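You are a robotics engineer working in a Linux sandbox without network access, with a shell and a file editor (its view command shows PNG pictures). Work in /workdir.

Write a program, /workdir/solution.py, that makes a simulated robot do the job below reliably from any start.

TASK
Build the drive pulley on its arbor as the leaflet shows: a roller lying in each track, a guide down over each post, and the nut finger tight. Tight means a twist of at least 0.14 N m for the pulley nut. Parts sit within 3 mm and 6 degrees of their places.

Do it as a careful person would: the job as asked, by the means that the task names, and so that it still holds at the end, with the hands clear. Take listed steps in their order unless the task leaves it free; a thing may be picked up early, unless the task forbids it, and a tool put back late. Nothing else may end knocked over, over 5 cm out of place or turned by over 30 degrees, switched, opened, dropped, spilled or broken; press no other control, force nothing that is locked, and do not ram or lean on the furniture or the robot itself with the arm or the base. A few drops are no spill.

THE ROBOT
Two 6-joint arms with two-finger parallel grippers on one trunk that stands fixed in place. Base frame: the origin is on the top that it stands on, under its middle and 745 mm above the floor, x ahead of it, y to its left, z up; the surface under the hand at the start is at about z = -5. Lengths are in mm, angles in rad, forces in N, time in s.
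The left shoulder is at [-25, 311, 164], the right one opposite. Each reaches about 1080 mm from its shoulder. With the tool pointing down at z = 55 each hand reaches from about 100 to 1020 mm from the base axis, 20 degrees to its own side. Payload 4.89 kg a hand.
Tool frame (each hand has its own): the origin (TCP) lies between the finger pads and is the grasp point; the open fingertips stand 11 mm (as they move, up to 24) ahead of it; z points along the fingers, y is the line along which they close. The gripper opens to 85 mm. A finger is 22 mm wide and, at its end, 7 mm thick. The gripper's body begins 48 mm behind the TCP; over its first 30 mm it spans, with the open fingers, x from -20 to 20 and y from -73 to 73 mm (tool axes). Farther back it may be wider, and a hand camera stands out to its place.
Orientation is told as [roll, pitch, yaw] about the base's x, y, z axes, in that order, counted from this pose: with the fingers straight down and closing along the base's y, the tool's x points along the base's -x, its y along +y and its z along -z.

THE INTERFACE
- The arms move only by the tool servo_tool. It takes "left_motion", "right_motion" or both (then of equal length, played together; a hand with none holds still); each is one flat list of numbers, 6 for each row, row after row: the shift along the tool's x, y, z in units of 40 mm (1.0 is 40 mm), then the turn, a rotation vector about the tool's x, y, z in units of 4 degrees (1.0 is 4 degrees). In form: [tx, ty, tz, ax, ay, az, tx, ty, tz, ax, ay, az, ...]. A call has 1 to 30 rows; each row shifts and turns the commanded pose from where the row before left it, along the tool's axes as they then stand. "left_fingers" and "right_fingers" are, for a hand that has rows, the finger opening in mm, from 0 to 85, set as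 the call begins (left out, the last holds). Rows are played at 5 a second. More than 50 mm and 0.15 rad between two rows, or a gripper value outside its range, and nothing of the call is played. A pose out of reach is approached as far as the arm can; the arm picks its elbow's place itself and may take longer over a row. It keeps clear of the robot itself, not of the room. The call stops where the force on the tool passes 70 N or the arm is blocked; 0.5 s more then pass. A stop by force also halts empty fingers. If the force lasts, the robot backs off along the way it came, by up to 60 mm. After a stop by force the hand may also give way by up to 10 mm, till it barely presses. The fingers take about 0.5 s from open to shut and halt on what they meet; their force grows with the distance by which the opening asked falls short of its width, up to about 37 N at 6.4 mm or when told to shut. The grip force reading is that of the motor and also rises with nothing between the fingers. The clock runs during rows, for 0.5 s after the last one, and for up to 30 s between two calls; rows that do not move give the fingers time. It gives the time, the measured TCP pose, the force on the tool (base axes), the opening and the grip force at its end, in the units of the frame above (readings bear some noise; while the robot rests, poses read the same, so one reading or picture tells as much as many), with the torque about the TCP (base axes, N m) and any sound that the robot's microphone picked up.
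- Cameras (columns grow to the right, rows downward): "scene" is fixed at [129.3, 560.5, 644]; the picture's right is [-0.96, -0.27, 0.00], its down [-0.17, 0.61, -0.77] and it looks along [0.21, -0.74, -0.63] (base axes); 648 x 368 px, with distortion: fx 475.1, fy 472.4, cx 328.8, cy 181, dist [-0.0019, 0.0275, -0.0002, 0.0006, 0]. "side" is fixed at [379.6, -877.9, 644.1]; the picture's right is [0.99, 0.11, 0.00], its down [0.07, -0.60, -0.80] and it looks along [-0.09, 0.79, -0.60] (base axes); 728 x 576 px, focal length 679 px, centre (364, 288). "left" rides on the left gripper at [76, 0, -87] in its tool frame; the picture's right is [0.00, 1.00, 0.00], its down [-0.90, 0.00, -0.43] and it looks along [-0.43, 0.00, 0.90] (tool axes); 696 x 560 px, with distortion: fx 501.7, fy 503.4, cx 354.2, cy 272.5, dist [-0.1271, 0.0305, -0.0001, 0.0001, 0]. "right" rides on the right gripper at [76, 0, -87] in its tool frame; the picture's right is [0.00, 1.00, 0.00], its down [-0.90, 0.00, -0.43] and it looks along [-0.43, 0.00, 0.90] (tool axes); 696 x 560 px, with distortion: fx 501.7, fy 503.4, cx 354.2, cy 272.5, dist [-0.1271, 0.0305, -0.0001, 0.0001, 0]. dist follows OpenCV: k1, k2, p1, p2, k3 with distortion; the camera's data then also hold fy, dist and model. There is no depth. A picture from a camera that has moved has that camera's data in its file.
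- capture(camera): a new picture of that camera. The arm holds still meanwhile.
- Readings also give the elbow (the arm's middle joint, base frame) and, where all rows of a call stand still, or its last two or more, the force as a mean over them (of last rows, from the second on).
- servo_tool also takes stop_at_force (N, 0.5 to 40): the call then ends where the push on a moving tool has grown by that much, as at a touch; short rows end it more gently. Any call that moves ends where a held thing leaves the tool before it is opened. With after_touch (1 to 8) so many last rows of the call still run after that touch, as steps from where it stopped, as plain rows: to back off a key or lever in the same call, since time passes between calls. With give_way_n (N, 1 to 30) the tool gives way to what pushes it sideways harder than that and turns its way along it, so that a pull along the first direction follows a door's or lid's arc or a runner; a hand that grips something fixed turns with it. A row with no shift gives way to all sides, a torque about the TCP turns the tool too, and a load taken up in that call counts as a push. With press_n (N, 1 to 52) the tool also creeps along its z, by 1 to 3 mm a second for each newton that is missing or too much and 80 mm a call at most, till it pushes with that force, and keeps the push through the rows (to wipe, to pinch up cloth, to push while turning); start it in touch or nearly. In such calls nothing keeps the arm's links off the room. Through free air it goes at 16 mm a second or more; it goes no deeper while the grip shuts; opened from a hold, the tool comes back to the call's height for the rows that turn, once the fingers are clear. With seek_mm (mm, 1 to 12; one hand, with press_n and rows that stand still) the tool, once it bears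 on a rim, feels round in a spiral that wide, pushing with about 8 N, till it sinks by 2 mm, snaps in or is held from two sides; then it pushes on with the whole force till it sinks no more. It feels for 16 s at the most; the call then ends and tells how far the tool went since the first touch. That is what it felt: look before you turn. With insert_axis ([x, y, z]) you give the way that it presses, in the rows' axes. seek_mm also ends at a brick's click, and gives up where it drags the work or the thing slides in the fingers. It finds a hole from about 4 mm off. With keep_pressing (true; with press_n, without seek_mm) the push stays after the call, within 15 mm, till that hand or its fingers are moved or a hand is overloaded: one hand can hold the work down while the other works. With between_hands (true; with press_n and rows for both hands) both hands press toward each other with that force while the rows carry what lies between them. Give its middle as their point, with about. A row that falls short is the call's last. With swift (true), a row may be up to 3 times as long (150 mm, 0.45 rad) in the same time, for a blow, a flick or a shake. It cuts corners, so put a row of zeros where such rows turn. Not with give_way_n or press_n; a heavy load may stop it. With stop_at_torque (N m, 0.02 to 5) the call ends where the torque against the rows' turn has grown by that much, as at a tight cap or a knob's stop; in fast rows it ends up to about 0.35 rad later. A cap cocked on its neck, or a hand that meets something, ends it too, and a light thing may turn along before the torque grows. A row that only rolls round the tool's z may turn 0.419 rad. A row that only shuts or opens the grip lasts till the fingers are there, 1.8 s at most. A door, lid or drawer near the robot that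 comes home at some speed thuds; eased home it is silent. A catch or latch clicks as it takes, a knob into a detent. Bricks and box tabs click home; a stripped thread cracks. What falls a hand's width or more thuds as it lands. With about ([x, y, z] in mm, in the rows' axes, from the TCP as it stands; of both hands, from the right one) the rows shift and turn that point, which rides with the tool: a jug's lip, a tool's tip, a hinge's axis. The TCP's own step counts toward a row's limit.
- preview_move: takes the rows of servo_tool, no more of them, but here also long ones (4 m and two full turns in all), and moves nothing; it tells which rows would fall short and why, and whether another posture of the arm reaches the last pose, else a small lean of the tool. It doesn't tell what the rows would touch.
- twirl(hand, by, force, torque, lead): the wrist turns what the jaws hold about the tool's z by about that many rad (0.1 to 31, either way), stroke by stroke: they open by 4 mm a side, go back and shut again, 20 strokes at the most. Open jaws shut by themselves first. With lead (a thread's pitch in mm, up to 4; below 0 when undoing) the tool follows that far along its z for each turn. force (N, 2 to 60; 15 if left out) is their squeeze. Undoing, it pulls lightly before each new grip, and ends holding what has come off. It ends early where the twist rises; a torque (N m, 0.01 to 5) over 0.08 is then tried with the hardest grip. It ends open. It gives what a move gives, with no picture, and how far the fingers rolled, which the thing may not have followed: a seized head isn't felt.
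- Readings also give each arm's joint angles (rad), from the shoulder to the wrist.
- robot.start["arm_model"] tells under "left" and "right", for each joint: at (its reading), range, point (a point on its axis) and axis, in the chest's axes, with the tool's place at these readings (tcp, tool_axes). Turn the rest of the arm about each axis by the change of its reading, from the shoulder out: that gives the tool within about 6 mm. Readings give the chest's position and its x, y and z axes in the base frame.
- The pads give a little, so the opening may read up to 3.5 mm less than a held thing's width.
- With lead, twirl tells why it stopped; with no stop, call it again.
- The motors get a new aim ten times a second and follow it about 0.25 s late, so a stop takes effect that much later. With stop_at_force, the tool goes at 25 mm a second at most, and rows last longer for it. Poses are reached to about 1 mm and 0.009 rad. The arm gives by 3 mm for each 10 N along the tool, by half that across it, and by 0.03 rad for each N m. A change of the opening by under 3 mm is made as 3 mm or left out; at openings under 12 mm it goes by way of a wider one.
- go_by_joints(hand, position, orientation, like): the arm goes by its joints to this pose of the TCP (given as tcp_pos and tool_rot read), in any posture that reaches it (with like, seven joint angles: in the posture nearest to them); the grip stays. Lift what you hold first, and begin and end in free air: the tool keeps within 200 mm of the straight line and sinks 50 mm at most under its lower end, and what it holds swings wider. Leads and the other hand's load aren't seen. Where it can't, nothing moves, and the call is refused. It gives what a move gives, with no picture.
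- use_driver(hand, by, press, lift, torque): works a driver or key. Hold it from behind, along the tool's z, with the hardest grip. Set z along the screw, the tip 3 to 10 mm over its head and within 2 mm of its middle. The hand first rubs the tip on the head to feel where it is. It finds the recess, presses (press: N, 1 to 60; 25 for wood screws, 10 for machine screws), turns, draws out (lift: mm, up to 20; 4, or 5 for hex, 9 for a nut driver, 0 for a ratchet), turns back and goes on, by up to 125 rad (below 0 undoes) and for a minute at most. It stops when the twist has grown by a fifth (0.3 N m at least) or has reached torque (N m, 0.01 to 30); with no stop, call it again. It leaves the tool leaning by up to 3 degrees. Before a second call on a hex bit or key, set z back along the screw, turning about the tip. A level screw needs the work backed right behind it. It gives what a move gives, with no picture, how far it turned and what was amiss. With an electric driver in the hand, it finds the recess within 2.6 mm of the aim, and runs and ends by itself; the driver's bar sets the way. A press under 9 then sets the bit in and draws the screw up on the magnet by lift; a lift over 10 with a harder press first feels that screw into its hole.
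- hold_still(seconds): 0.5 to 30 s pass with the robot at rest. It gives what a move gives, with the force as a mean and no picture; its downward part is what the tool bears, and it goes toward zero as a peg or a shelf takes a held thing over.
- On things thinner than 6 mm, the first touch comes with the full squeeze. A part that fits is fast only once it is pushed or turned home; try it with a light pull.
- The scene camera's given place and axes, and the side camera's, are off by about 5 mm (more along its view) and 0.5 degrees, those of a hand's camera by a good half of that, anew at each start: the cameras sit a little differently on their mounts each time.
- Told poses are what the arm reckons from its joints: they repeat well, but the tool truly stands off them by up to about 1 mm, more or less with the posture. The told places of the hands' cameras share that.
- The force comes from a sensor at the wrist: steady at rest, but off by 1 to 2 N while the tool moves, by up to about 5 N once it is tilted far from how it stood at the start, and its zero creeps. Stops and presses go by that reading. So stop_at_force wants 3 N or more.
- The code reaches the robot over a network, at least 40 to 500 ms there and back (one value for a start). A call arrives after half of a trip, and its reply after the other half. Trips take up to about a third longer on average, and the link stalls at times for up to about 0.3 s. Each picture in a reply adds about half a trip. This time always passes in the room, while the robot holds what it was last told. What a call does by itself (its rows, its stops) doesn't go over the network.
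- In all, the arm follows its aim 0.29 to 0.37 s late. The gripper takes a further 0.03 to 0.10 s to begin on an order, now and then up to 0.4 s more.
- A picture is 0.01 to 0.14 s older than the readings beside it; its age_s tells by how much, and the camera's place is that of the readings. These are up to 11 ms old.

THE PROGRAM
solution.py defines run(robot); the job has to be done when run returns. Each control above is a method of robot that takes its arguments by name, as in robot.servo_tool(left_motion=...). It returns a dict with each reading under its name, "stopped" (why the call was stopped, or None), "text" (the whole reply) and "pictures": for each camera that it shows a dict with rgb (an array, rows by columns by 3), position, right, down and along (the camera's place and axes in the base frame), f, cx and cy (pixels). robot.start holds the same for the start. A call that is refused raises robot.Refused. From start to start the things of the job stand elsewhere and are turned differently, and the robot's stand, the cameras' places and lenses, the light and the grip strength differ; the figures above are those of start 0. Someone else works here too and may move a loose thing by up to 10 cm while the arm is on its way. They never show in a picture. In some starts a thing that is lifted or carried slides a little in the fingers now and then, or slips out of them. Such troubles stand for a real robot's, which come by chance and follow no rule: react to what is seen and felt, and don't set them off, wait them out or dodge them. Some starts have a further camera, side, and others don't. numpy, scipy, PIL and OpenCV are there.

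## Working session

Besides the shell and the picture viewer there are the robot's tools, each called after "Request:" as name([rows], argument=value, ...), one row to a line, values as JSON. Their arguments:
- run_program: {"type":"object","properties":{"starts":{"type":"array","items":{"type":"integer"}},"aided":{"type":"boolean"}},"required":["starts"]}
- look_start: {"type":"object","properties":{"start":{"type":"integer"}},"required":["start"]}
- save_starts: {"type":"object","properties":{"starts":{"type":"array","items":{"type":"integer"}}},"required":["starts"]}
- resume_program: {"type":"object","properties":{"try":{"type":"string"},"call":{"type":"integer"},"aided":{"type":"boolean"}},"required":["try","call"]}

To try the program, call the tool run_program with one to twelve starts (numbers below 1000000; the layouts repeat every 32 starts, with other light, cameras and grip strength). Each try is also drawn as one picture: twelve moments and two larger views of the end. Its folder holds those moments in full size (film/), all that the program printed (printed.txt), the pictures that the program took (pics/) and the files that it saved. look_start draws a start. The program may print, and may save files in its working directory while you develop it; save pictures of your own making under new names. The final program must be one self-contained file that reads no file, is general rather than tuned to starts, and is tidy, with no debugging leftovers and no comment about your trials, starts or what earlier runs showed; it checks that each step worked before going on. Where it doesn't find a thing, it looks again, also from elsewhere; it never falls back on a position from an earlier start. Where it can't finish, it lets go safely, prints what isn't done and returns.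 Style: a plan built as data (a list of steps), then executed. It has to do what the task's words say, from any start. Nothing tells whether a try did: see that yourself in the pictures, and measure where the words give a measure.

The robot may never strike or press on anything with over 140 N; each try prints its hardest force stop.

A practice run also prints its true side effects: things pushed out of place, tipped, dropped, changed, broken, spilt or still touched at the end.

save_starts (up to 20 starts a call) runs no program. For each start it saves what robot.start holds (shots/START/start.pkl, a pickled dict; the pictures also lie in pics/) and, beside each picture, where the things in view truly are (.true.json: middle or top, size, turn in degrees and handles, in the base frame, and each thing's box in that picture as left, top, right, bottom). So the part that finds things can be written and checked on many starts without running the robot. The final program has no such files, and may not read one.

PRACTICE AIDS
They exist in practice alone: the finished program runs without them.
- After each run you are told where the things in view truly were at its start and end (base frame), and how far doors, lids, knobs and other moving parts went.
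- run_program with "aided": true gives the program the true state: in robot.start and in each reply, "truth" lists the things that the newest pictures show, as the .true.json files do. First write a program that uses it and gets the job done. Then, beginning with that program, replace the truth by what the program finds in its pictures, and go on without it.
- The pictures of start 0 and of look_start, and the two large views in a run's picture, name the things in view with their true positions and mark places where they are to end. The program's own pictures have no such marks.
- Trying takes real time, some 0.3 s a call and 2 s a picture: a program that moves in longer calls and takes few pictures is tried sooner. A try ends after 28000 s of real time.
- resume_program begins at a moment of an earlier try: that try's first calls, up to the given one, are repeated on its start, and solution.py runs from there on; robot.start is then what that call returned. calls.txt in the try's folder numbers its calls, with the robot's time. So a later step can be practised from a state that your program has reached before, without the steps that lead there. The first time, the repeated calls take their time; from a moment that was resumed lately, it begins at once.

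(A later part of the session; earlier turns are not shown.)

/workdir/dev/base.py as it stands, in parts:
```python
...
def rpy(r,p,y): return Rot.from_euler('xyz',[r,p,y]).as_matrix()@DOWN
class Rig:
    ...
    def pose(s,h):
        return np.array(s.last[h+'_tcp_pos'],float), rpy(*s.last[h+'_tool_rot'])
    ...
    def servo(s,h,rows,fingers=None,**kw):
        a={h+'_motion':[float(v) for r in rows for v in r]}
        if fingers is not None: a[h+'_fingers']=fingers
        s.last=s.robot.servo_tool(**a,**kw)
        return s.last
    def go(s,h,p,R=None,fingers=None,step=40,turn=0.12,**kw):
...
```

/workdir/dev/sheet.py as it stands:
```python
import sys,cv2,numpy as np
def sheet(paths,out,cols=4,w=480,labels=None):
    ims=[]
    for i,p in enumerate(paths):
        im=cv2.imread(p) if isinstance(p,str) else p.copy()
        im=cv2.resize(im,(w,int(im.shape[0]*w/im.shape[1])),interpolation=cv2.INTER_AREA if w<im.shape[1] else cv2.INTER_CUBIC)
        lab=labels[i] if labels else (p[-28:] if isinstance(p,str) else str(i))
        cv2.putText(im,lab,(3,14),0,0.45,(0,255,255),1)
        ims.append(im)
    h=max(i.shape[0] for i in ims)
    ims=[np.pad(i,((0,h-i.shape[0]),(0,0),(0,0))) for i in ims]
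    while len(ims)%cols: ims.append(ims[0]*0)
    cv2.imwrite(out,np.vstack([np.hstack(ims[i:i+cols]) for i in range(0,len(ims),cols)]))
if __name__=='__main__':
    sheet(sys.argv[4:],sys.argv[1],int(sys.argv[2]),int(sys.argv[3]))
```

Request:
run_program(starts=[11], aided=true)

```text
start 11: the program ran to its end; ended at 236 s after 155 calls; force stops 0; side effects: none; picture: runs/005_start11/film.png
truly, at the start (base frame, mm): black spacer ring middle [436.0, -238.0, 16.0], turned -112.0 degrees; steel bush middle [289.0, -171.0, 7.0], turned -8.0 degrees; pulley half middle [454.0, 238.0, 18.0], turned 144.0 degrees; ramp plate middle [363.0, 72.0, 3.0], turned 104.0 degrees; pulley washer middle [417.0, -285.0, 16.0], turned -112.0 degrees; roller weight middle [150.0, -19.0, 6.0], turned 2.0 degrees; roller weight middle [50.0, -232.0, 6.0], turned -67.0 degrees; roller weight middle [314.0, -349.0, 6.0], turned -115.0 degrees; roller weight middle [220.0, -31.0, 5.0], turned -160.0 degrees; roller weight middle [306.0, -41.0, 14.0], turned 126.0 degrees; roller weight middle [164.0, -64.0, 6.0], turned 90.0 degrees; nylon guide middle [250.0, 150.0, 5.0], turned 96.0 degrees; nylon guide middle [227.0, -87.0, 5.0], turned 109.0 degrees; nylon guide middle [447.0, -55.0, 5.0], turned 110.0 degrees; pulley nut middle [443.0, -168.0, 2.0], turned 96.0 degrees; leaflet middle [633.0, -103.0, 129.0], turned -97.0 degrees
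truly, at the end (base frame, mm): black spacer ring middle [436.0, -238.0, 16.0], turned -112.0 degrees; steel bush middle [289.0, -171.0, 7.0], turned -8.0 degrees; pulley half middle [454.0, 238.0, 18.0], turned 144.0 degrees; ramp plate middle [363.0, 72.0, 3.0], turned 104.0 degrees; pulley washer middle [417.0, -285.0, 16.0], turned -112.0 degrees; roller weight middle [150.0, -19.0, 6.0], turned 2.0 degrees; roller weight middle [50.0, -232.0, 6.0], turned -67.0 degrees; roller weight middle [314.0, -349.0, 6.0], turned -115.0 degrees; roller weight middle [220.0, -31.0, 5.0], turned -160.0 degrees; roller weight middle [306.0, -41.0, 14.0], turned 126.0 degrees; roller weight middle [164.0, -64.0, 6.0], turned 90.0 degrees; nylon guide middle [250.0, 150.0, 5.0], turned 96.0 degrees; nylon guide middle [227.0, -87.0, 5.0], turned 109.0 degrees; nylon guide middle [447.0, -55.0, 5.0], turned 110.0 degrees; pulley nut middle [443.0, -168.0, 2.0], turned 96.0 degrees; roller board middle [209.0, -259.0, 2.0], turned -98.0 degrees
.6, 0.7] open 85.0 0.1 t 171.7 None []
go right [ 426.8 -260.5   51.5] err [-0.5  0.1 -0.4] [-0.0023  0.003   0.0025] F [-0.3, 1.5, 1.1] open 85.0 0.1 t 173.2 None []
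go right [ 426.3 -260.5  170. ] err [ 0.1 -0.3  0.4] [-0.0011 -0.004  -0.0017] F [-0.1, 1.3, 0.5] open 85.0 0.0 t 176.1 None []
go right [ 458.3 -260.   170. ] err [ 0.3  0.1 -0.6] [ 0.0029  0.003  -0.0018] F [-0.6, -0.1, 0.4] open 85.0 0.0 t 179.7 None []
go right [ 458.3 -260.    53.8] err [ 0.3  0.2 -0.2] [ 0.0009  0.006  -0.0018] F [-0.7, -0.7, 0.7] open 85.0 0.0 t 181.2 None []
go right [ 458.5 -259.8  170. ] err [-1.2 -0.5  0.6] [ 0.    -0.008  0.   ] F [-0.2, -0.6, -0.2] open 85.0 0.1 t 184.1 None []
go right [ 450. -150.  170.] err [ 0.5  0.2 -0.2] [-0.0005  0.002  -0.0009] F [-0.6, 0.6, 0.7] open 85.0 0.1 t 187.6 None []
go right [ 450.  -150.    29.6] err [-0.5 -0.3 -0. ] [-0.0015  0.001   0.0009] F [-0.2, 1.5, 1.0] open 85.0 0.0 t 189.3 None []
go right [ 449.5 -150.4  170. ] err [ 0.3 -0.1 -0.3] [0. 0. 0.] F [-0.1, 1.2, 0.1] open 85.0 0.1 t 192.4 None []
go right [ 469.8 -168.   170. ] err [ 0.4  0.6 -0.2] [-0.0035  0.     -0.0048] F [-0.7, 0.2, 0.1] open 85.0 0.1 t 195.7 None []
go right [ 469.8 -168.    38. ] err [-0.7 -0.6  0.1] [-0.0015  0.002   0.0048] F [-0.1, -0.2, 0.4] open 85.0 0.0 t 197.5 None []
go right [ 468.9 -168.1  170. ] err [-0.2 -0.7  0.2] [-0.    -0.004  0.   ] F [-0.2, 0.0, 0.1] open 85.0 0.0 t 200.7 None []
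go right [ 293.2 -160.2  170. ] err [ 0.3 -0.2  0.4] [-0.004 -0.003 -0.004] F [0.4, 0.1, 0.2] open 85.0 0.1 t 203.8 None []
go right [ 293.2 -160.2   53.5] err [ 0.3 -0.4 -0.1] [-0.002  0.007  0.004] F [0.0, 0.3, 0.3] open 85.0 0.0 t 205.3 None []
go right [ 300. -200.  250.] err [-0.5 -0.6 -0.3] [-0.005 -0.002 -0.002] F [0.0, 0.4, -0.4] open 85.0 0.0 t 209.6 None []
go left [300.   18.8 361.3] err [ 0.9  0.5 -0.2] [-0.0079 -0.0022  0.0005] F [-0.2, 0.1, 0.0] open 85.0 0.1 t 213.7 None []
go right [ 300. -200.  250.] err [ 0.1  0.1 -0.7] [-0.002   0.002   0.0018] F [-0.1, 0.2, -0.1] open 85.0 0.0 t 217.8 None []
go right [ 300. -120.  320.] err [-0.9  0.5  0.2] [-0.      0.004   0.0038] F [0.0, 0.0, -0.2] open 85.0 0.0 t 219.6 None []
85 85.0 [299.1, -119.8, 320.3] 0.0 221.1
60 60.1 [299.0, -119.8, 320.2] 0.0 223.2
45 45.2 [299.0, -119.8, 320.2] 0.1 225.2
36 35.9 [299.0, -119.8, 320.1] 0.0 227.2
28 28.1 [299.0, -119.8, 320.1] 0.1 229.1
20 19.9 [299.0, -119.8, 320.0] 0.1 231.1
10 10.1 [299.0, -119.8, 320.0] 0.0 233.2
0 0.0 [299.0, -119.8, 320.0] 31.3 235.2
```

```bash
cd /workdir; python3 - <<'E'
import pickle,cv2,sys
sys.path.insert(0,'dev')
from sheet import sheet
R='runs/005_start11/'
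L=lambda n:pickle.load(open(R+n+'.pkl','rb'))['rgb'][:,:,::-1].copy()
sheet([L(n)[60:480,100:610] for n in ['half0','half1','half2','plate0','arbor0','ring1']],'view/a.png',3,620)
sheet([L(n)[170:380,240:470] for n in ['guide0','guide1','guide2','guide3','guide4','nut0','bush0','ring2']],'view/b.png',4,380)
sheet([L(n) for n in ['gripA','gripB','grip20']],'view/c.png',3,600)
E
```

```text
(no output)
```

View /workdir/view/a.png

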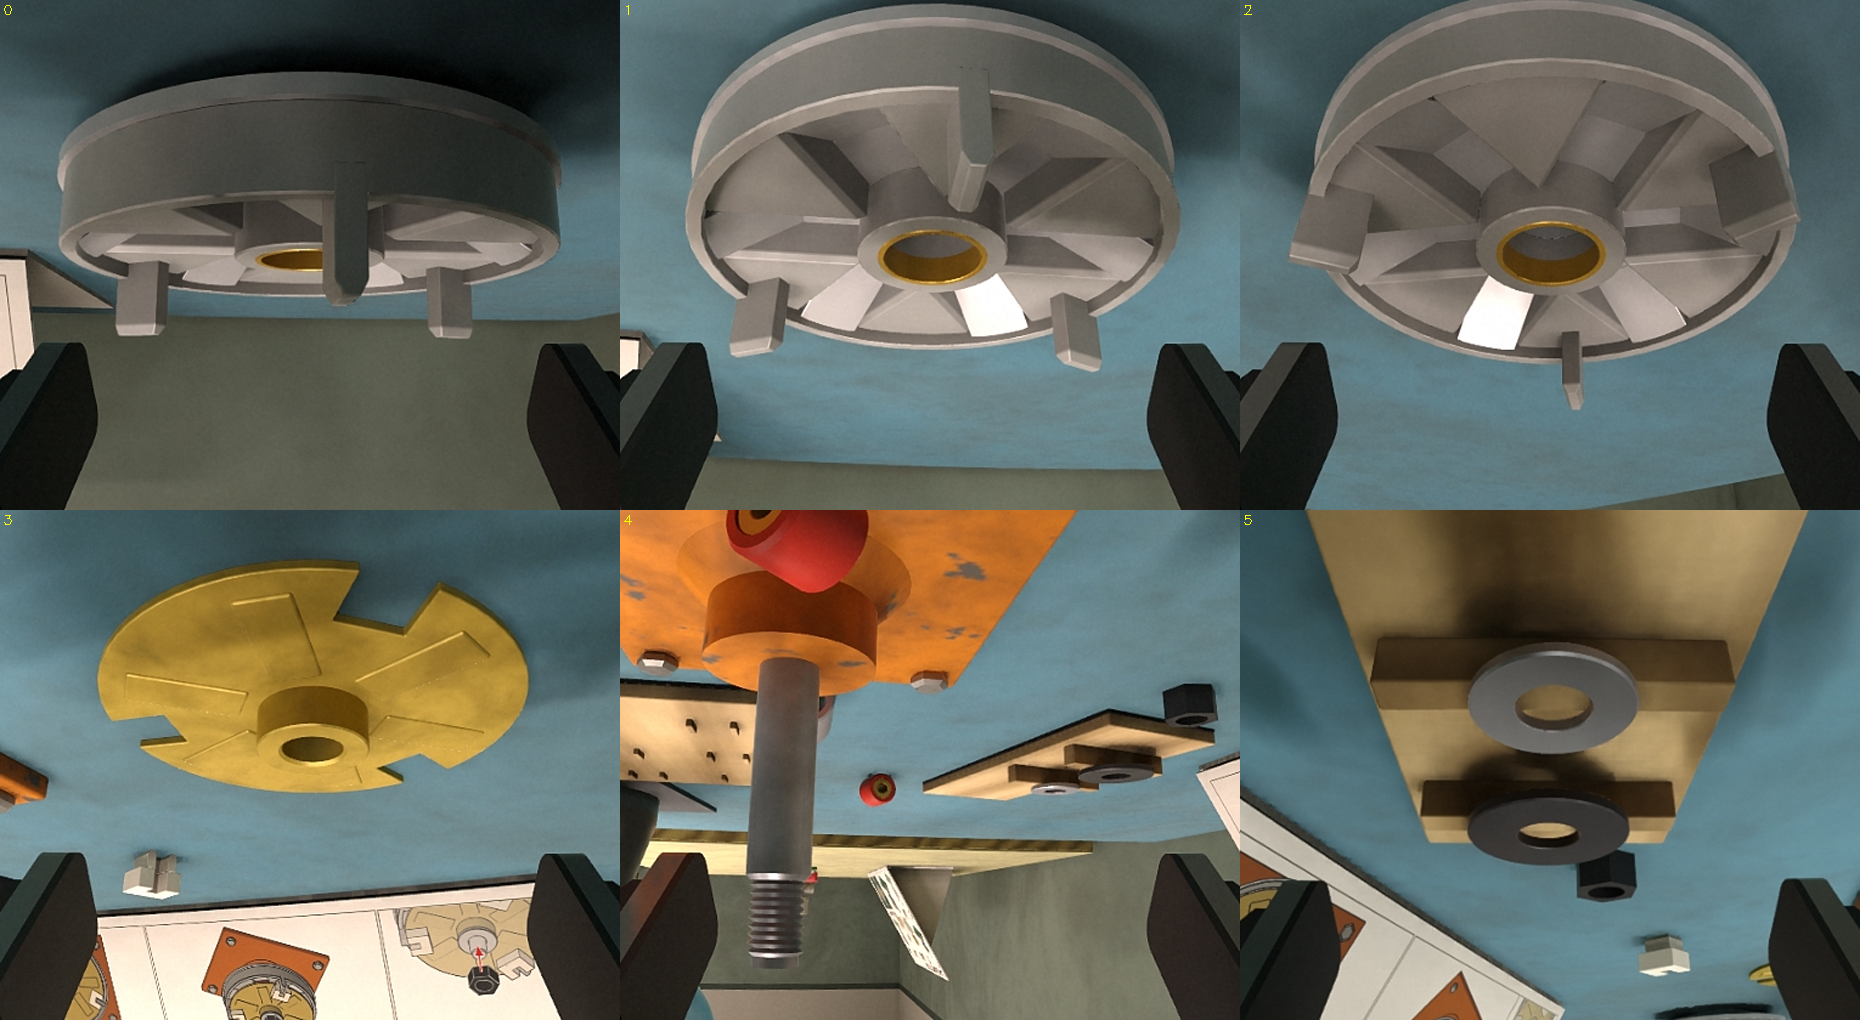

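View /workdir/view/b.png

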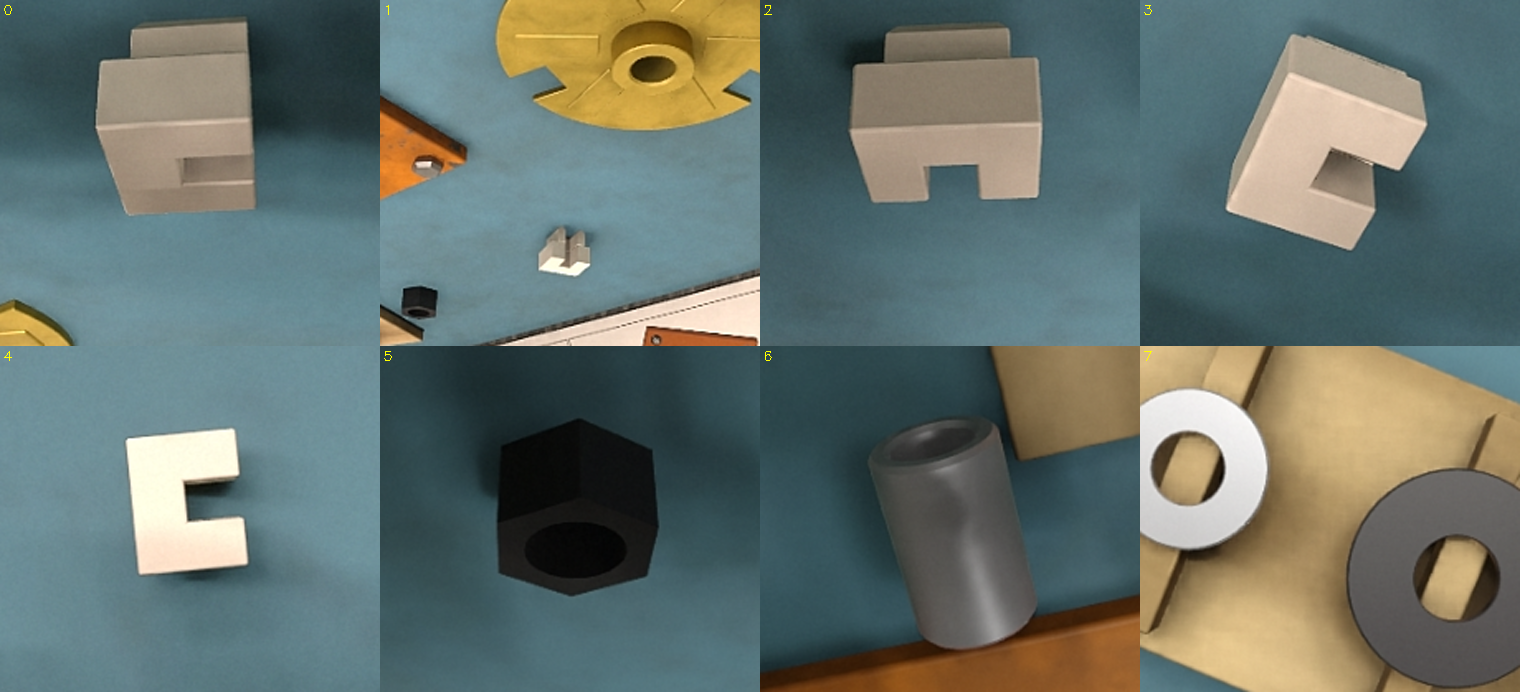

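View /workdir/view/c.png

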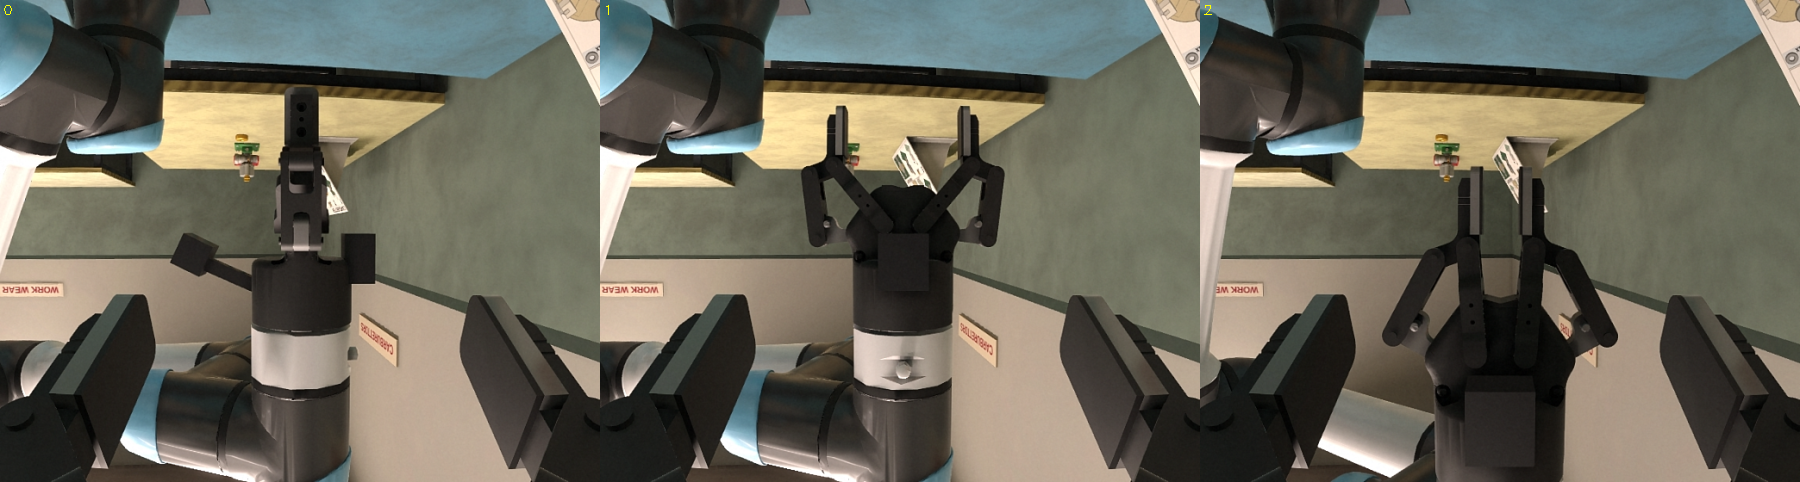

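```bash
cd /workdir; grep -v "None \[\]" runs/005_start11/printed.txt | cut -c1-400 | head -5; awk '{print}' runs/005_start11/printed.txt | sed -n 41,46p | cut -c1-200; python3 dev/sheet.py view/a.png 3 560 shots/{7,25,30,11,28,8}/pics/000_side.png
cat > dev/e1.py <<'E'
def run(robot):
    g=Rig(robot)
    r=g.go('right',[380,-520,330],rpy(0,0,0))
    g.go('left',[330,230,100],rpy(0,0,0))
    h='left'
    def st(tag,rows,f=None,**kw):
        r=g.servo(h,[[v/40 for v in row[:3]]+[v/4 for v in row[3:]] for row in rows],f,**kw); print(tag,r[h+'_tcp_pos'],r[h+'_tool_rot'],r[h+'_force'],r[h+'_opening'],r['clock'],r['stopped']); return r
    Z=[0]*6
    st('still',[Z]); st('still',[Z])
    for i in range(4): st('x.3',[[.3,0,0,0,0,0]])
    for i in range(5): st('x-.3',[[-.3,0,0,0,0,0]])
    for i in range(4): st('y.3',[[0,.3,0,0,0,0]])
    for i in range(5): st('y-.3',[[0,-.3,0,0,0,0]])
    for i in range(4): st('z5',[[0,0,5,0,0,0]])
    for i in range(2): st('z-5',[[0,0,-5,0,0,0]])
    for i in range(2): st('z20',[[0,0,5,0,0,0]]*4)
    for o in (85,50,38,28,20,12):
        g.go(h,[330,230,32],fingers=o); st('still',[Z,Z])
        r=st('touch',[[0,0,1,0,0,0]]*30,stop_at_force=4)
        st('still',[Z,Z])
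    print(r['text'][:300])
    g.go(h,[330,230,200])
    for p in ([0,0,200],[-49,70,30],[100,300,30],[93,-258,30],[1200,0,100]):
        p0,R0=g.pose(h)
        rows=g.rows(p0,R0,np.array(p,float),R0,step=100)
        r=robot.preview_move(left_motion=[float(v) for r in rows for v in r]); print(p,{k:v for k,v in r.items() if k not in('pictures','text')})
E
cat dev/base.py dev/e1.py > solution.py
```

```text
85 85.0 [299.1, -119.8, 320.3] 0.0 221.1
60 60.1 [299.0, -119.8, 320.2] 0.0 223.2
45 45.2 [299.0, -119.8, 320.2] 0.1 225.2
36 35.9 [299.0, -119.8, 320.1] 0.0 227.2
28 28.1 [299.0, -119.8, 320.1] 0.1 229.1
go left [275.4 150.   31.4] err [-0.5  1.  -0.1] [-0.002  0.002  0.   ] F [-0.3, -0.1, -1.5] open 85.0 0.1 t 101.7 None []
go left [274.9 151.  170. ] err [0.5 0.2 0.5] [0.    0.002 0.   ] F [-0.3, 0.0, -1.9] open 85.0 0.0 t 104.8 None []
go left [267.7 131.8 170. ] err [ 0.2 -0.9 -0.2] [-0.0003 -0.     -0.0033] F [-0.4, -0.5, -1.4] open 85.0 0.0 t 107.1 None []
go left [267.7 131.8  31.4] err [-2.000e-01 -1.000e-01  1.097e+02] [-0.0014 -0.     -0.005 ] F [-0.3, -0.3, -1.1] open 85.0 0.0 t 108.2 None []
go left [267.4 131.7 170. ] err [0.1 0.1 0.1] [0. 0. 0.] F [-0.5, -0.6, -1.6] open 85.0 0.1 t 110.7 None []
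go left [249.3 175.4 170. ] err [ 0.5 -0.5 -0.1] [ 0.0027 -0.007  -0.0033] F [1.1, 0.8, 0.2] open 85.0 0.0 t 115.6 None []
```

Request:
run_program(starts=[0])

```text
start 0: the program ran to its end; ended at 84 s after 60 calls; force stops 0; side effects: none; picture: runs/006_start0/film.png
truly, at the start (base frame, mm): black spacer ring middle [381.0, -259.0, 15.0], turned -104.0 degrees; steel bush middle [321.0, -115.0, 21.0], turned 70.0 degrees; pulley half middle [183.0, 100.0, 17.0], turned -95.0 degrees; ramp plate middle [337.0, 93.0, 2.0], turned -11.0 degrees; pulley washer middle [369.0, -308.0, 15.0], turned -104.0 degrees; roller weight middle [228.0, 0.0, 5.0], turned 62.0 degrees; roller weight middle [232.0, -102.0, 13.0], turned -179.0 degrees; roller weight middle [93.0, -258.0, 5.0], turned 122.0 degrees; roller weight middle [193.0, -95.0, 5.0], turned -61.0 degrees; roller weight middle [414.0, -107.0, 5.0], turned -114.0 degrees; roller weight middle [220.0, -317.0, 13.0], turned -74.0 degrees; nylon guide middle [187.0, -460.0, 4.0], turned -87.0 degrees; nylon guide middle [105.0, -157.0, 4.0], turned -171.0 degrees; nylon guide middle [90.0, 33.0, 4.0], turned 95.0 degrees; pulley nut middle [126.0, -76.0, 1.0], turned -170.0 degrees; leaflet middle [582.0, -225.0, 128.0], turned -109.0 degrees
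truly, at the end (base frame, mm): black spacer ring middle [381.0, -259.0, 15.0], turned -104.0 degrees; steel bush middle [321.0, -115.0, 21.0], turned 70.0 degrees; pulley half middle [183.0, 100.0, 17.0], turned -95.0 degrees; ramp plate middle [337.0, 93.0, 2.0], turned -11.0 degrees; pulley washer middle [369.0, -308.0, 15.0], turned -104.0 degrees; roller weight middle [228.0, 0.0, 5.0], turned 62.0 degrees; roller weight middle [232.0, -102.0, 13.0], turned -179.0 degrees; roller weight middle [93.0, -258.0, 5.0], turned 122.0 degrees; roller weight middle [193.0, -95.0, 5.0], turned -61.0 degrees; roller weight middle [414.0, -107.0, 5.0], turned -114.0 degrees; roller weight middle [220.0, -317.0, 13.0], turned -74.0 degrees; nylon guide middle [187.0, -460.0, 4.0], turned -87.0 degrees; nylon guide middle [105.0, -157.0, 4.0], turned -171.0 degrees; nylon guide middle [90.0, 33.0, 4.0], turned 95.0 degrees; pulley nut middle [126.0, -76.0, 1.0], turned -170.0 degrees; ring board middle [367.0, -317.0, 4.0], turned -104.0 degrees
.1] [0.    0.002 0.   ] F [0.2, 0.1, -0.4] open 20.3 0.1 t 68.8 None []
still [329.7, 230.1, 32.1] [0.0, 0.002, 0.0] [-0.1, 0.0, -0.4] 20.3 70.0 None
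touch [330.1, 230.1, 19.3] [0.0, 0.0, 0.0] [0.1, -0.1, 0.3] 20.3 73.7 stopped in row 15 (left hand): the force on the tool changed by as much as was asked; the commanded pose now lies on the row's line, as far along as the tool got
still [330.0, 230.1, 19.3] [0.0, 0.0, 0.0] [-0.1, 0.0, 0.3] 20.3 74.9 None
go left [330. 230.  32.] err [-0.2  0.  -0.1] [0. 0. 0.] F [0.5, 0.2, -0.3] open 10.5 0.1 t 75.9 None []
still [329.8, 230.0, 31.8] [0.0, 0.0, 0.0] [0.4, 0.1, -0.3] 10.5 77.1 None
touch [329.9, 229.8, 19.4] [0.0, 0.0, 0.0] [0.3, 0.2, 0.2] 10.5 80.7 stopped in row 15 (left hand): the force on the tool changed by as much as was asked; the commanded pose now lies on the row's line, as far along as the tool got
still [329.9, 229.8, 19.4] [0.0, 0.0, 0.0] [0.2, -0.1, 0.3] 10.5 81.9 None
clock: 80.7
left_tcp_pos: [329.9, 229.8, 19.4]
left_tool_rot: [0.0, 0.0, 0.0]
left_force: [0.3, 0.2, 0.2]
left_ft_torque: [-0.04, 0.01, 0.01]
left_opening: 10.5
left_finger_force: 0.1
left_joint angles: [0.195, -0.033, 0.0, 2.592, 2.557, 1.571, 0.195]
left_elbow: [45.0, 415.9, 589.0]
right_tcp_pos: 
go left [330. 230. 200.] err [-0.5 -0.1  0.3] [0. 0. 0.] F [0.0, 0.0, -0.7] open 10.5 0.0 t 83.7 None []
[0, 0, 200] {'stopped': None, 'left hand would fall short': "row 5 (row 5: the arm would meet the robot's body; short by 56.0 mm and 0.0 rad; no clear posture reaches the last pose from here)"}
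[-49, 70, 30] {'stopped': None, 'left hand would fall short': "row 5 (row 5: the arm would meet the robot's body; short by 42.0 mm and 0.0 rad; another posture of the arm reaches the last pose)"}
[100, 300, 30] {'stopped': None, 'left hand would fall short': "row 2, 3 (row 2: the arm would meet the robot's body; short by 44.0 mm and 0.0 rad; no clear posture reaches the last pose from here; it does with the tool turned by [0.524, 0.0, 0.0] rad about the base axes)"}
[93, -258, 30] {'stopped': None, 'left hand would fall short': 'row 6 (row 6: the arm would meet the other arm; short by 98.0 mm and 0.0 rad; no clear posture reaches the last pose from here; it does with the tool turned by [-0.367, -0.367, 0.0] rad about the base axes)'}
[1200, 0, 100] {'stopped': None, 'left hand would fall short': 'row 7, 8, 9, 10 (row 7: joint 3 at its end (1 is at the shoulder); short by 47.0 mm and 0.0 rad; no clear posture reaches the last pose from here)'}
```

View /workdir/view/a.png

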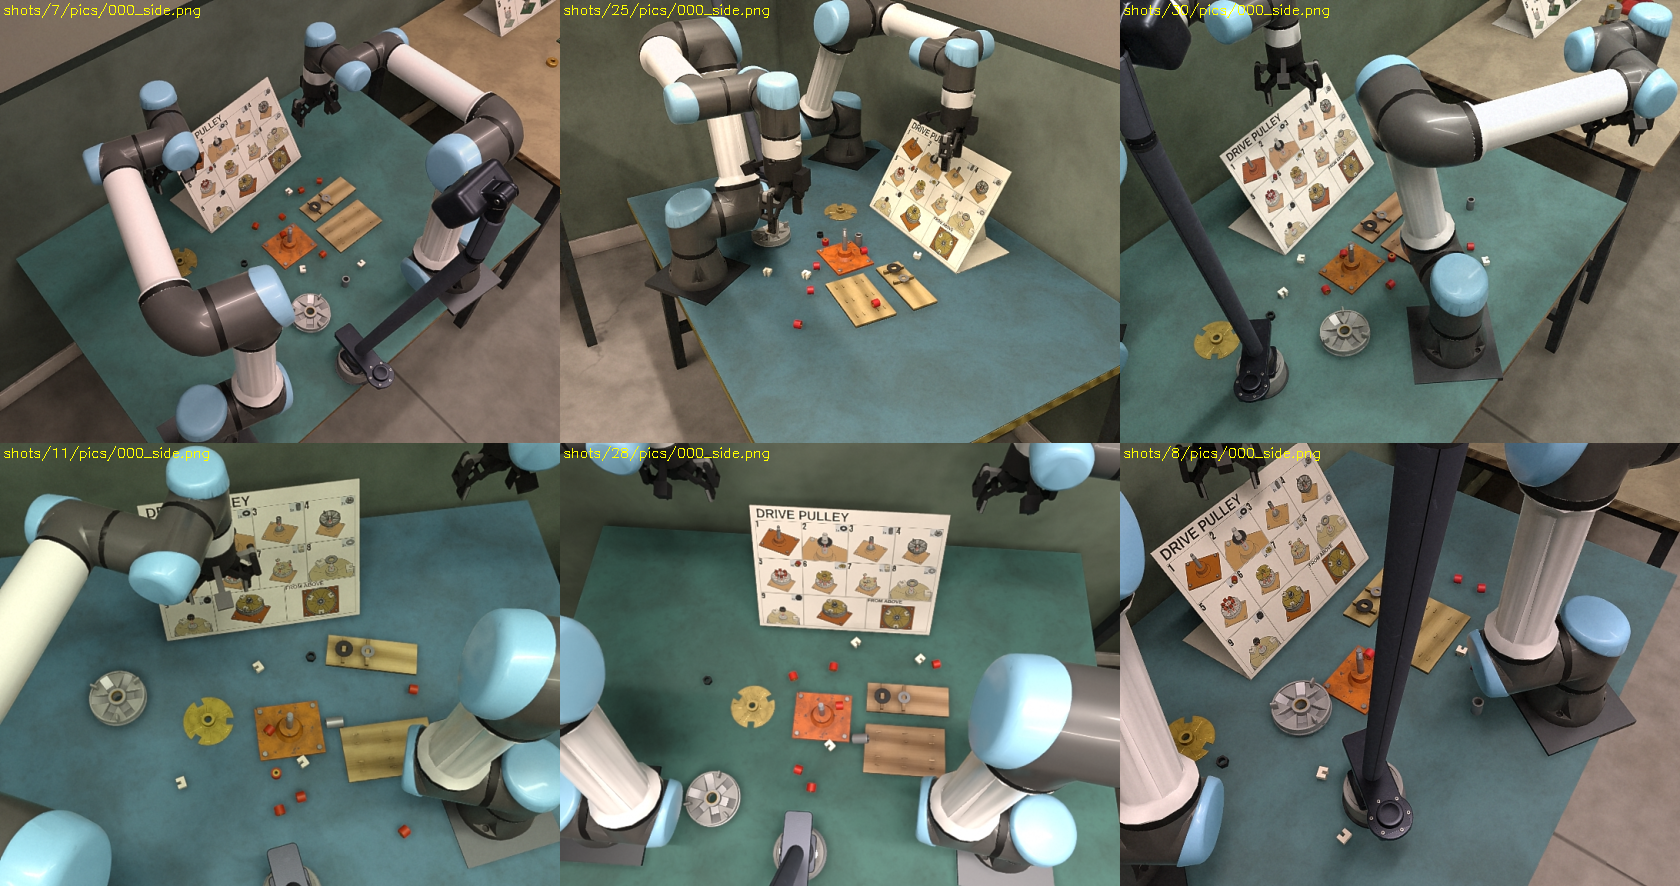

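```bash
cd /workdir; head -34 $(ls -d runs/*/ | tail -1)printed.txt | cut -c1-160
```

```text
go right [ 380. -520.  330.] err [-0.4  0.4  0. ] [-0.002 -0.003 -0.002] F [0.0, -0.6, -0.6] open 85.0 0.1 t 1.6 None []
go left [330. 230. 100.] err [ 0.4  0.5 -0.5] [ 0.004  0.002 -0.   ] F [-0.1, -0.6, 0.5] open 85.0 0.0 t 4.4 None []
still [330.6, 230.3, 99.8] [0.0, 0.0, 0.0] [-0.1, -0.4, 0.4] 85.0 5.4 None
still [330.6, 230.3, 99.8] [0.0, 0.0, 0.0] [-0.2, -0.5, 0.3] 85.0 6.3 None
x.3 [330.6, 230.3, 99.8] [0.0, 0.0, 0.0] [0.1, -0.4, 0.2] 85.0 7.3 None
x.3 [329.3, 230.0, 99.8] [0.0, 0.0, 0.0] [0.0, -0.3, 0.1] 85.0 8.3 None
x.3 [329.4, 230.0, 99.8] [0.0, 0.0, 0.0] [0.2, -0.3, 0.1] 85.0 9.3 None
x.3 [329.4, 230.0, 99.8] [0.0, 0.0, 0.0] [0.3, -0.1, 0.0] 85.0 10.3 None
x-.3 [329.4, 230.0, 99.8] [0.0, 0.0, 0.0] [0.0, -0.2, 0.3] 85.0 11.3 None
x-.3 [329.4, 230.0, 99.8] [0.0, 0.0, 0.0] [0.0, -0.3, 0.2] 85.0 12.2 None
x-.3 [329.4, 230.0, 99.8] [0.0, 0.0, 0.0] [0.1, -0.3, 0.4] 85.0 13.2 None
x-.3 [330.5, 230.3, 99.8] [0.0, 0.0, 0.0] [-0.1, -0.2, 0.4] 85.0 14.2 None
x-.3 [330.5, 230.3, 99.7] [0.0, 0.0, 0.0] [0.1, -0.1, 0.3] 85.0 15.2 None
y.3 [330.5, 230.3, 99.7] [0.0, 0.0, 0.0] [-0.1, -0.2, 0.2] 85.0 16.2 None
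y.3 [330.1, 231.1, 99.5] [0.0, 0.0, 0.0] [-0.1, -0.1, 0.3] 85.0 17.1 None
y.3 [330.1, 231.0, 99.5] [0.0, 0.0, 0.0] [-0.2, -0.2, 0.4] 85.0 18.1 None
y.3 [330.1, 231.0, 99.5] [0.0, 0.0, 0.0] [-0.2, -0.2, 0.3] 85.0 19.1 None
y-.3 [330.1, 231.0, 99.5] [0.0, 0.0, 0.0] [-0.2, -0.2, 0.3] 85.0 20.1 None
y-.3 [330.1, 231.0, 99.5] [0.0, 0.0, 0.0] [-0.3, -0.1, 0.3] 85.0 21.1 None
y-.3 [330.1, 231.0, 99.5] [0.0, 0.0, 0.0] [-0.1, -0.2, 0.3] 85.0 22.1 None
y-.3 [330.4, 230.1, 99.7] [0.0, 0.0, 0.0] [0.2, 0.1, 0.3] 85.0 23.1 None
y-.3 [330.4, 230.2, 99.7] [0.0, 0.0, 0.0] [0.5, -0.2, 0.4] 85.0 24.1 None
z5 [330.7, 230.1, 94.7] [0.0, 0.0, 0.0] [-0.1, -0.2, 0.5] 85.0 25.1 None
z5 [330.3, 229.9, 90.3] [0.0, 0.0, 0.0] [0.2, 0.2, 0.1] 85.0 26.0 None
z5 [330.1, 230.0, 84.8] [0.0, 0.0, 0.0] [-0.4, -0.4, 0.6] 85.0 27.0 None
z5 [330.4, 230.0, 79.7] [0.0, 0.0, 0.0] [-0.2, 0.0, 0.5] 85.0 28.0 None
z-5 [330.1, 230.2, 84.9] [0.0, 0.0, 0.0] [-0.4, 0.3, -0.1] 85.0 29.0 None
z-5 [330.4, 230.2, 89.8] [0.0, 0.0, 0.0] [-0.2, 0.3, -0.1] 85.0 30.0 None
z20 [330.3, 230.2, 69.9] [0.0, 0.0, 0.0] [-0.2, 0.0, 0.4] 85.0 31.6 None
z20 [330.1, 230.2, 49.9] [0.0, 0.0, 0.0] [0.1, 0.2, 0.3] 85.0 33.2 None
go left [330. 230.  32.] err [ 0.5 -0.1  0.3] [0. 0. 0.] F [0.0, -0.1, 0.1] open 85.0 0.2 t 34.2 None []
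still [330.5, 229.9, 32.3] [0.0, 0.0, 0.0] [-0.1, -0.4, 0.2] 85.0 35.4 None
touch [330.6, 229.6, 5.9] [0.0, 0.0, 0.0] [0.0, 0.3, 0.4] 85.0 41.7 stopped in row 28 (left hand): the force on the tool changed by as much as was asked; the co
still [330.5, 229.7, 5.9] [0.0, 0.0, 0.0] [0.0, 0.4, 0.4] 85.0 42.8 None
```

```bash
cd /workdir; grep touch runs/006_start0/printed.txt | cut -c1-90
mkdir -p src; cat > src/10_geom.py <<'E'
import itertools
from dataclasses import dataclass, field

import cv2
import numpy as np
from scipy import ndimage
from scipy.spatial.transform import Rotation

X, Y, Z = np.eye(3)
PI = np.pi


# ---------------------------------------------------------------- poses

def turn(vector):
    """The rotation matrix of a rotation vector."""
    return cv2.Rodrigues(np.asarray(vector, float))[0]


def turn_of(matrix):
    """The rotation vector of a rotation matrix."""
    return Rotation.from_matrix(matrix).as_rotvec()


def pose(position=(0, 0, 0), axes=None):
    result = np.eye(4)
    result[:3, 3] = position
    if axes is not None:
        result[:3, :3] = axes
    return result


def inverse(frame):
    return pose(-frame[:3, 3] @ frame[:3, :3], frame[:3, :3].T)


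def shifted(frame, offset):
    return pose(offset) @ frame


def spun(angle):
    return pose(axes=turn(Z * angle))


def carry_points(frame, points):
    return points @ frame[:3, :3].T + frame[:3, 3]


def local_points(frame, points):
    return (points - frame[:3, 3]) @ frame[:3, :3]


def length(vectors):
    return np.linalg.norm(vectors, axis=-1)


def unit(vectors):
    return vectors / np.maximum(length(vectors), 1e-9)[..., None]


def heading(vector):
    return np.arctan2(vector[1], vector[0])


def wrapped(angle):
    return (angle + PI) % (2 * PI) - PI


# ---------------------------------------------------------------- shapes

def circle(radius, corners=72, at=(0, 0), phase=0.0):
    angles = phase + np.arange(corners) * 2 * PI / corners
    return np.c_[np.cos(angles), np.sin(angles)] * radius + at


def rectangle(x0, x1, y0, y1):
    return np.array([[x0, y0], [x1, y0], [x1, y1], [x0, y1]], float)


class Slab:
    """An outline (anticlockwise), with an optional round bore, drawn out between two heights."""

    def __init__(self, outline, low, high, bore=0.0, frame=None, rims=(True, True)):
        self.loops = [np.asarray(outline, float)] + ([circle(bore)[::-1]] if bore else [])
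        self.low, self.high, self.rims = low, high, rims
        self.frame = pose() if frame is None else frame
        span = np.ptp(self.loops[0], axis=0)
        border = 0.3 * span.max() + 5
        self.cell = (span.max() + 2 * border) / 500
        self.corner = self.loops[0].min(0) - border
        inside = np.zeros(((span + 2 * border) / self.cell).astype(int)[::-1] + 1, np.uint8)
        drawn = [np.round((loop - self.corner) / self.cell * 16).astype(np.int32) for loop in self.loops]
        cv2.fillPoly(inside, drawn, 1, shift=4)
        self.field = self.cell * (cv2.distanceTransform(1 - inside, cv2.DIST_L2, 5)
                                  - cv2.distanceTransform(inside, cv2.DIST_L2, 5) + inside)

    def distance(self, points):
        """Signed distances of points from the surface."""
        points = local_points(self.frame, points)
        cells = (points[..., :2] - self.corner) / self.cell
        kept = np.clip(cells, 0, np.array(self.field.shape[::-1]) - 1)
        index = np.rint(kept).astype(int)
        across = self.field[index[..., 1], index[..., 0]] + length(cells - kept) * self.cell
        along = np.maximum(self.low - points[..., 2], points[..., 2] - self.high)
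        return np.where((across > 0) & (along > 0), np.hypot(across, along), np.maximum(across, along))

    def edges(self, eye, spacing):
        """Points and tangents on the edges that face the eye."""
        eye = local_points(self.frame, eye)
        points, tangents = [], []
        for loop in self.loops:
            sides = np.roll(loop, -1, 0) - loop
            ways = unit(sides)
            facing = np.sum(ways[:, ::-1] * [1, -1] * (eye[:2] - loop), 1) > 0
            ends = np.cumsum(length(sides))
            steps = np.arange(spacing / 2, ends[-1], spacing)
            side = np.searchsorted(ends, steps)
            flat = loop[side] + sides[side] - ways[side] * (ends[side] - steps)[:, None]
            faces = (self.low, eye[2] < self.low), (self.high, eye[2] > self.high)
            for height, face_shows in itertools.compress(faces, self.rims):
                shown = facing[side] | face_shows
                points.append(np.c_[flat, np.full(len(flat), height)][shown])
                tangents.append(np.c_[ways[side], np.zeros(len(flat))][shown])
            heights = np.arange(self.low + spacing / 2, self.high, spacing)
            for corner in loop[facing != np.roll(facing, 1)]:
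                points.append(np.c_[np.tile(corner, (len(heights), 1)), heights])
                tangents.append(np.tile(Z, (len(heights), 1)))
        return carry_points(self.frame, np.vstack(points)), np.vstack(tangents) @ self.frame[:3, :3].T
E
cat > dev/measure.py <<'E'
import sys,pickle
exec(open('/workdir/src/10_geom.py').read())
from scipy.optimize import least_squares
class V:
    def __init__(s,d):
        s.rgb=d['rgb']; s.told=pose(d['position'],Rotation.from_matrix(np.array([d['right'],d['down'],d['along']]).T).as_matrix())
        s.f=np.array([d['f'],d.get('fy',d['f'])]); s.c=np.array([d['cx'],d['cy']]); s.dist=np.array(d.get('dist',np.zeros(5))); s.d=d
        s.img=cv2.GaussianBlur(np.sqrt(s.rgb.astype(np.float32))*16,(0,0),0.7)
    def frame(s,m): return s.told@pose(m[:3],turn(m[3:6]))
    def proj(s,P,m):
        q=local_points(s.frame(m),P); x=q[...,:2]/q[...,2:]; r2=(x**2).sum(-1,keepdims=True)
        k1,k2,p1,p2,_=s.dist
        y=x*(1+k1*r2+k2*r2*r2)+2*x[...,:1]*x[...,1:]*[p1,p2]+(r2+2*x*x)*[p2,p1]
        return y*s.f*(1+m[6])+s.c+m[7:9]
    def ray(s,px,m):
        K=np.array([[s.f[0]*(1+m[6]),0,s.c[0]+m[7]],[0,s.f[1]*(1+m[6]),s.c[1]+m[8]],[0,0,1]])
        x=cv2.undistortPoints(np.array(px,float).reshape(-1,1,2),K,s.dist).reshape(-1,2)
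        F=s.frame(m); return F[:3,3],unit(np.c_[x,np.ones(len(x))])@F[:3,:3].T
def load(n,R='005_start11'): return V(pickle.load(open(f'/workdir/runs/{R}/{n}.pkl','rb')))
def sift_cal(vs,free=9):
    S=cv2.SIFT_create(contrastThreshold=0.01); K=[S.detectAndCompute(cv2.cvtColor(v.rgb,cv2.COLOR_RGB2GRAY),None) for v in vs]
    M=[]
    for i,j in itertools.combinations(range(len(vs)),2):
        mm=[a for a,b in cv2.BFMatcher().knnMatch(K[i][1],K[j][1],k=2) if a.distance<0.7*b.distance]
        if len(mm)<3: continue
        a=np.array([K[i][0][x.queryIdx].pt for x in mm])-.25; b=np.array([K[j][0][x.trainIdx].pt for x in mm])-.25
        M.append([i,j,a,b])
    def res(m,M,pts=False):
        out=[];PP=[]
        for i,j,a,b in M:
            c,r=vs[i].ray(a,m); d,s=vs[j].ray(b,m); n=np.cross(r,s); nn=length(n)
            t=(np.cross(d-c,s)*n).sum(1)/nn**2; u=(np.cross(d-c,r)*n).sum(1)/nn**2
            out.append((n@(d-c))/nn/np.hypot(t,u)*500); PP.append((c+r*t[:,None],t,u))
        return (out,PP) if pts else np.concatenate(out)
    m=np.zeros(9)
    for th in (25,3,1):
        o,PP=res(m,M,True); N=[]
        for (i,j,a,b),e,(P,t,u) in zip(M,o,PP):
            k=(abs(e)<th)&(t>60)&(u>60)&(P[:,2]>-20)&(P[:,2]<270)&(length(a-b)>3)
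            if k.sum(): N.append([i,j,a[k],b[k]])
        r=least_squares(lambda x:res(np.r_[x,np.zeros(9-free)],N),m[:free],loss='cauchy',f_scale=th/5,x_scale=[1,1,1,.003,.003,.003,.003,1,1][:free]); m=np.r_[r.x,np.zeros(9-free)]
    print(len(r.fun),np.median(abs(r.fun)),m.round(4))
    return m
def vis_edges(slabs,T,v,m,sp=1.0):
    eye=local_points(T,v.frame(m)[:3,3]); E=[s.edges(eye,sp) for s in slabs]
    P=np.vstack([e[0] for e in E]); t=np.vstack([e[1] for e in E])
    ray=P[:,None]+unit(eye-P)[:,None]*np.r_[0,np.geomspace(.7,100,40)][:,None]
    k=np.min([s.distance(ray).min(1) for s in slabs],0)>-0.3
    return P[k],t[k]
def overlay(v,m,slabs,T,scale=3,pad=15):
    P,t=vis_edges(slabs,T,v,m); p=v.proj(carry_points(T,P),m)
    lo=np.maximum(p.min(0)-pad,0).astype(int); hi=np.minimum(p.max(0)+pad,[695,559]).astype(int)
    im=cv2.resize(np.ascontiguousarray((255*(v.rgb/255.)**.7).astype(np.uint8)[lo[1]:hi[1],lo[0]:hi[0],::-1]),None,fx=scale,fy=scale,interpolation=cv2.INTER_CUBIC)
    for q in (p-lo+.5)*scale-.5: cv2.circle(im,tuple(int(round(x)) for x in q),1,(255,0,255),-1)
    return im
def fit_all(items,m,freecam=6,radii=(6,4,3,2,2,1.5,1.5)):
    # items: [make(params)->slabs, params dict, xyzyaw, views]
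    from scipy.spatial import cKDTree
    for rad in radii:
        rows=[];rhs=[];n=9+sum(4+len(i[1]) for i in items);off=9
        for make,par,q,views in items:
            TT=lambda q:pose(q[:3],turn(Z*q[3])); T=TT(q); slabs=make(**par)
            alt=[make(**{**par,k:par[k]+0.1}) for k in par]
            for v in views:
                P,t=vis_edges(slabs,T,v,m); W=carry_points(T,P); p=v.proj(W,m); tt=unit(v.proj(carry_points(T,P+t*.2),m)-p); nn=tt[:,::-1]*[1,-1]
                s=np.arange(-rad-1,rad+1.01,.25); g=(p[:,None]+nn[:,None]*s[:,None])
                prof=sum(cv2.remap(v.img,(g+tt[:,None]*a).astype(np.float32),None,cv2.INTER_CUBIC) for a in(-1,0,1))/3
                d=length(prof[:,4:]-prof[:,:-4]); s=s[2:-2]; i=d[:,1:-1].argmax(1)+1; r=np.arange(len(p))
                a,b,c=d[r,i-1],d[r,i],d[r,i+1]; ok=(b>a)&(b>c)&(b>3)&(p>5).all(1)&(p<[690,554]).all(1)
                e=s[i]+.25*.5*(a-c)/np.minimum(a-2*b+c,-1e-6)
                J=np.zeros((len(p),n))
                for k in range(freecam):
                    h=np.eye(9)[k]*1e-5; J[:,k]=((v.proj(W,m+h)-p)*nn).sum(1)/1e-5
                for k in range(4):
                    h=np.eye(4)[k]*1e-5; J[:,off+k]=((v.proj(carry_points(TT(q+h),P),m)-p)*nn).sum(1)/1e-5
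                eye=local_points(T,v.frame(m)[:3,3])
                for k,sl in enumerate(alt):
                    E=[x.edges(eye,.5) for x in sl]; Q=np.vstack([x[0] for x in E]); tq=np.vstack([x[1] for x in E])
                    _,j=cKDTree(np.c_[Q,tq*2]).query(np.c_[P,t*2]); dd=Q[j]-P; dd-=tq[j]*(dd*tq[j]).sum(1,keepdims=True); dd[length(dd)>.2]=0; dd[length(dd)<.03]=0
                    J[:,off+4+k]=((v.proj(carry_points(T,P+dd),m)-p)*nn).sum(1)/.1
                w=ok*np.minimum(b/10,1)/np.sqrt(1+(e/(rad/4))**2)
                rows.append(J*w[:,None]); rhs.append(np.where(ok,e,0)*w)
            off+=4+len(par)
        A=np.vstack(rows); b=np.concatenate(rhs); x=np.linalg.solve(A.T@A+np.eye(n)*.5,A.T@b)
        m=m+x[:9]; off=9
        for it in items:
            it[2]=it[2]+x[off:off+4]
            for k,kk in enumerate(it[1]): it[1][kk]+=x[off+4+k]
            off+=4+len(it[1])
    print('rms',np.sqrt((b**2).sum()/(b!=0).sum()),m.round(4))
    for it in items: print(it[0].__name__,it[2].round(2),{k:round(float(x),2) for k,x in it[1].items()})
    return m
def tri(obs,m):
    A=np.zeros((3,3));b=np.zeros(3)
    for v,px in obs:
        c,r=v.ray([px],m); M=np.eye(3)-np.outer(r,r); A+=M; b+=M@c
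    return np.linalg.solve(A,b)
def onplane(v,px,m,n,d):
    c,r=v.ray(px,m); n=np.array(n,float); return c+r*((d-c@n)/(r@n))[:,None]
E
cd dev; python3 - <<'E'
from measure import *
np.set_printoptions(suppress=True)
L=[load(f'half{i}') for i in range(8)]+[load(f'plate{i}') for i in range(4)]+[load(f'guide{i}') for i in range(5)]+[load(f'arbor{i}') for i in range(3)]
sift_cal(L); m=sift_cal(L,6); np.save('mL.npy',m)
Rr=[load(n) for n in 'ring0 ring1 ring2 nut0 nut1 bush0'.split()]
np.save('mR.npy',sift_cal(Rr,6))
# arbor profile from side view
v=load('arbor2'); print(v.frame(m)[:3,3])
from sheet import sheet
sheet([load(n).rgb[:,:,::-1].copy() for n in ('arbor1','arbor2')],'../view/a.png',2,696)
E
```

```text
touch [330.6, 229.6, 5.9] [0.0, 0.0, 0.0] [0.0, 0.3, 0.4] 85.0 41.7 stopped in row 28 (lef
touch [329.5, 230.2, 16.0] [0.0, 0.0, 0.0] [0.3, 0.5, 0.2] 50.3 50.0 stopped in row 19 (le
touch [330.4, 230.1, 17.9] [0.0, 0.0, 0.0] [0.1, 0.0, 0.3] 37.8 58.2 stopped in row 17 (le
touch [330.2, 230.1, 19.0] [0.0, 0.0, 0.0] [0.0, 0.1, 0.8] 28.1 66.0 stopped in row 16 (le
touch [330.1, 230.1, 19.3] [0.0, 0.0, 0.0] [0.1, -0.1, 0.3] 20.3 73.7 stopped in row 15 (l
touch [329.9, 229.8, 19.4] [0.0, 0.0, 0.0] [0.3, 0.2, 0.2] 10.5 80.7 stopped in row 15 (le
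380 0.2335720684904116 [-1.6617  2.4534  7.0474 -0.0085 -0.0009 -0.0016 -0.0008 -1.4845  1.3144]
380 0.2301633626868389 [-1.65    2.3559  6.4947 -0.0064  0.0019 -0.0023  0.      0.      0.    ]
32 0.09144907794435214 [-0.2726 -2.2974 10.5411  0.0057  0.0044  0.0172  0.      0.      0.    ]
[335.05751532 -85.35999739 238.40844641]
```

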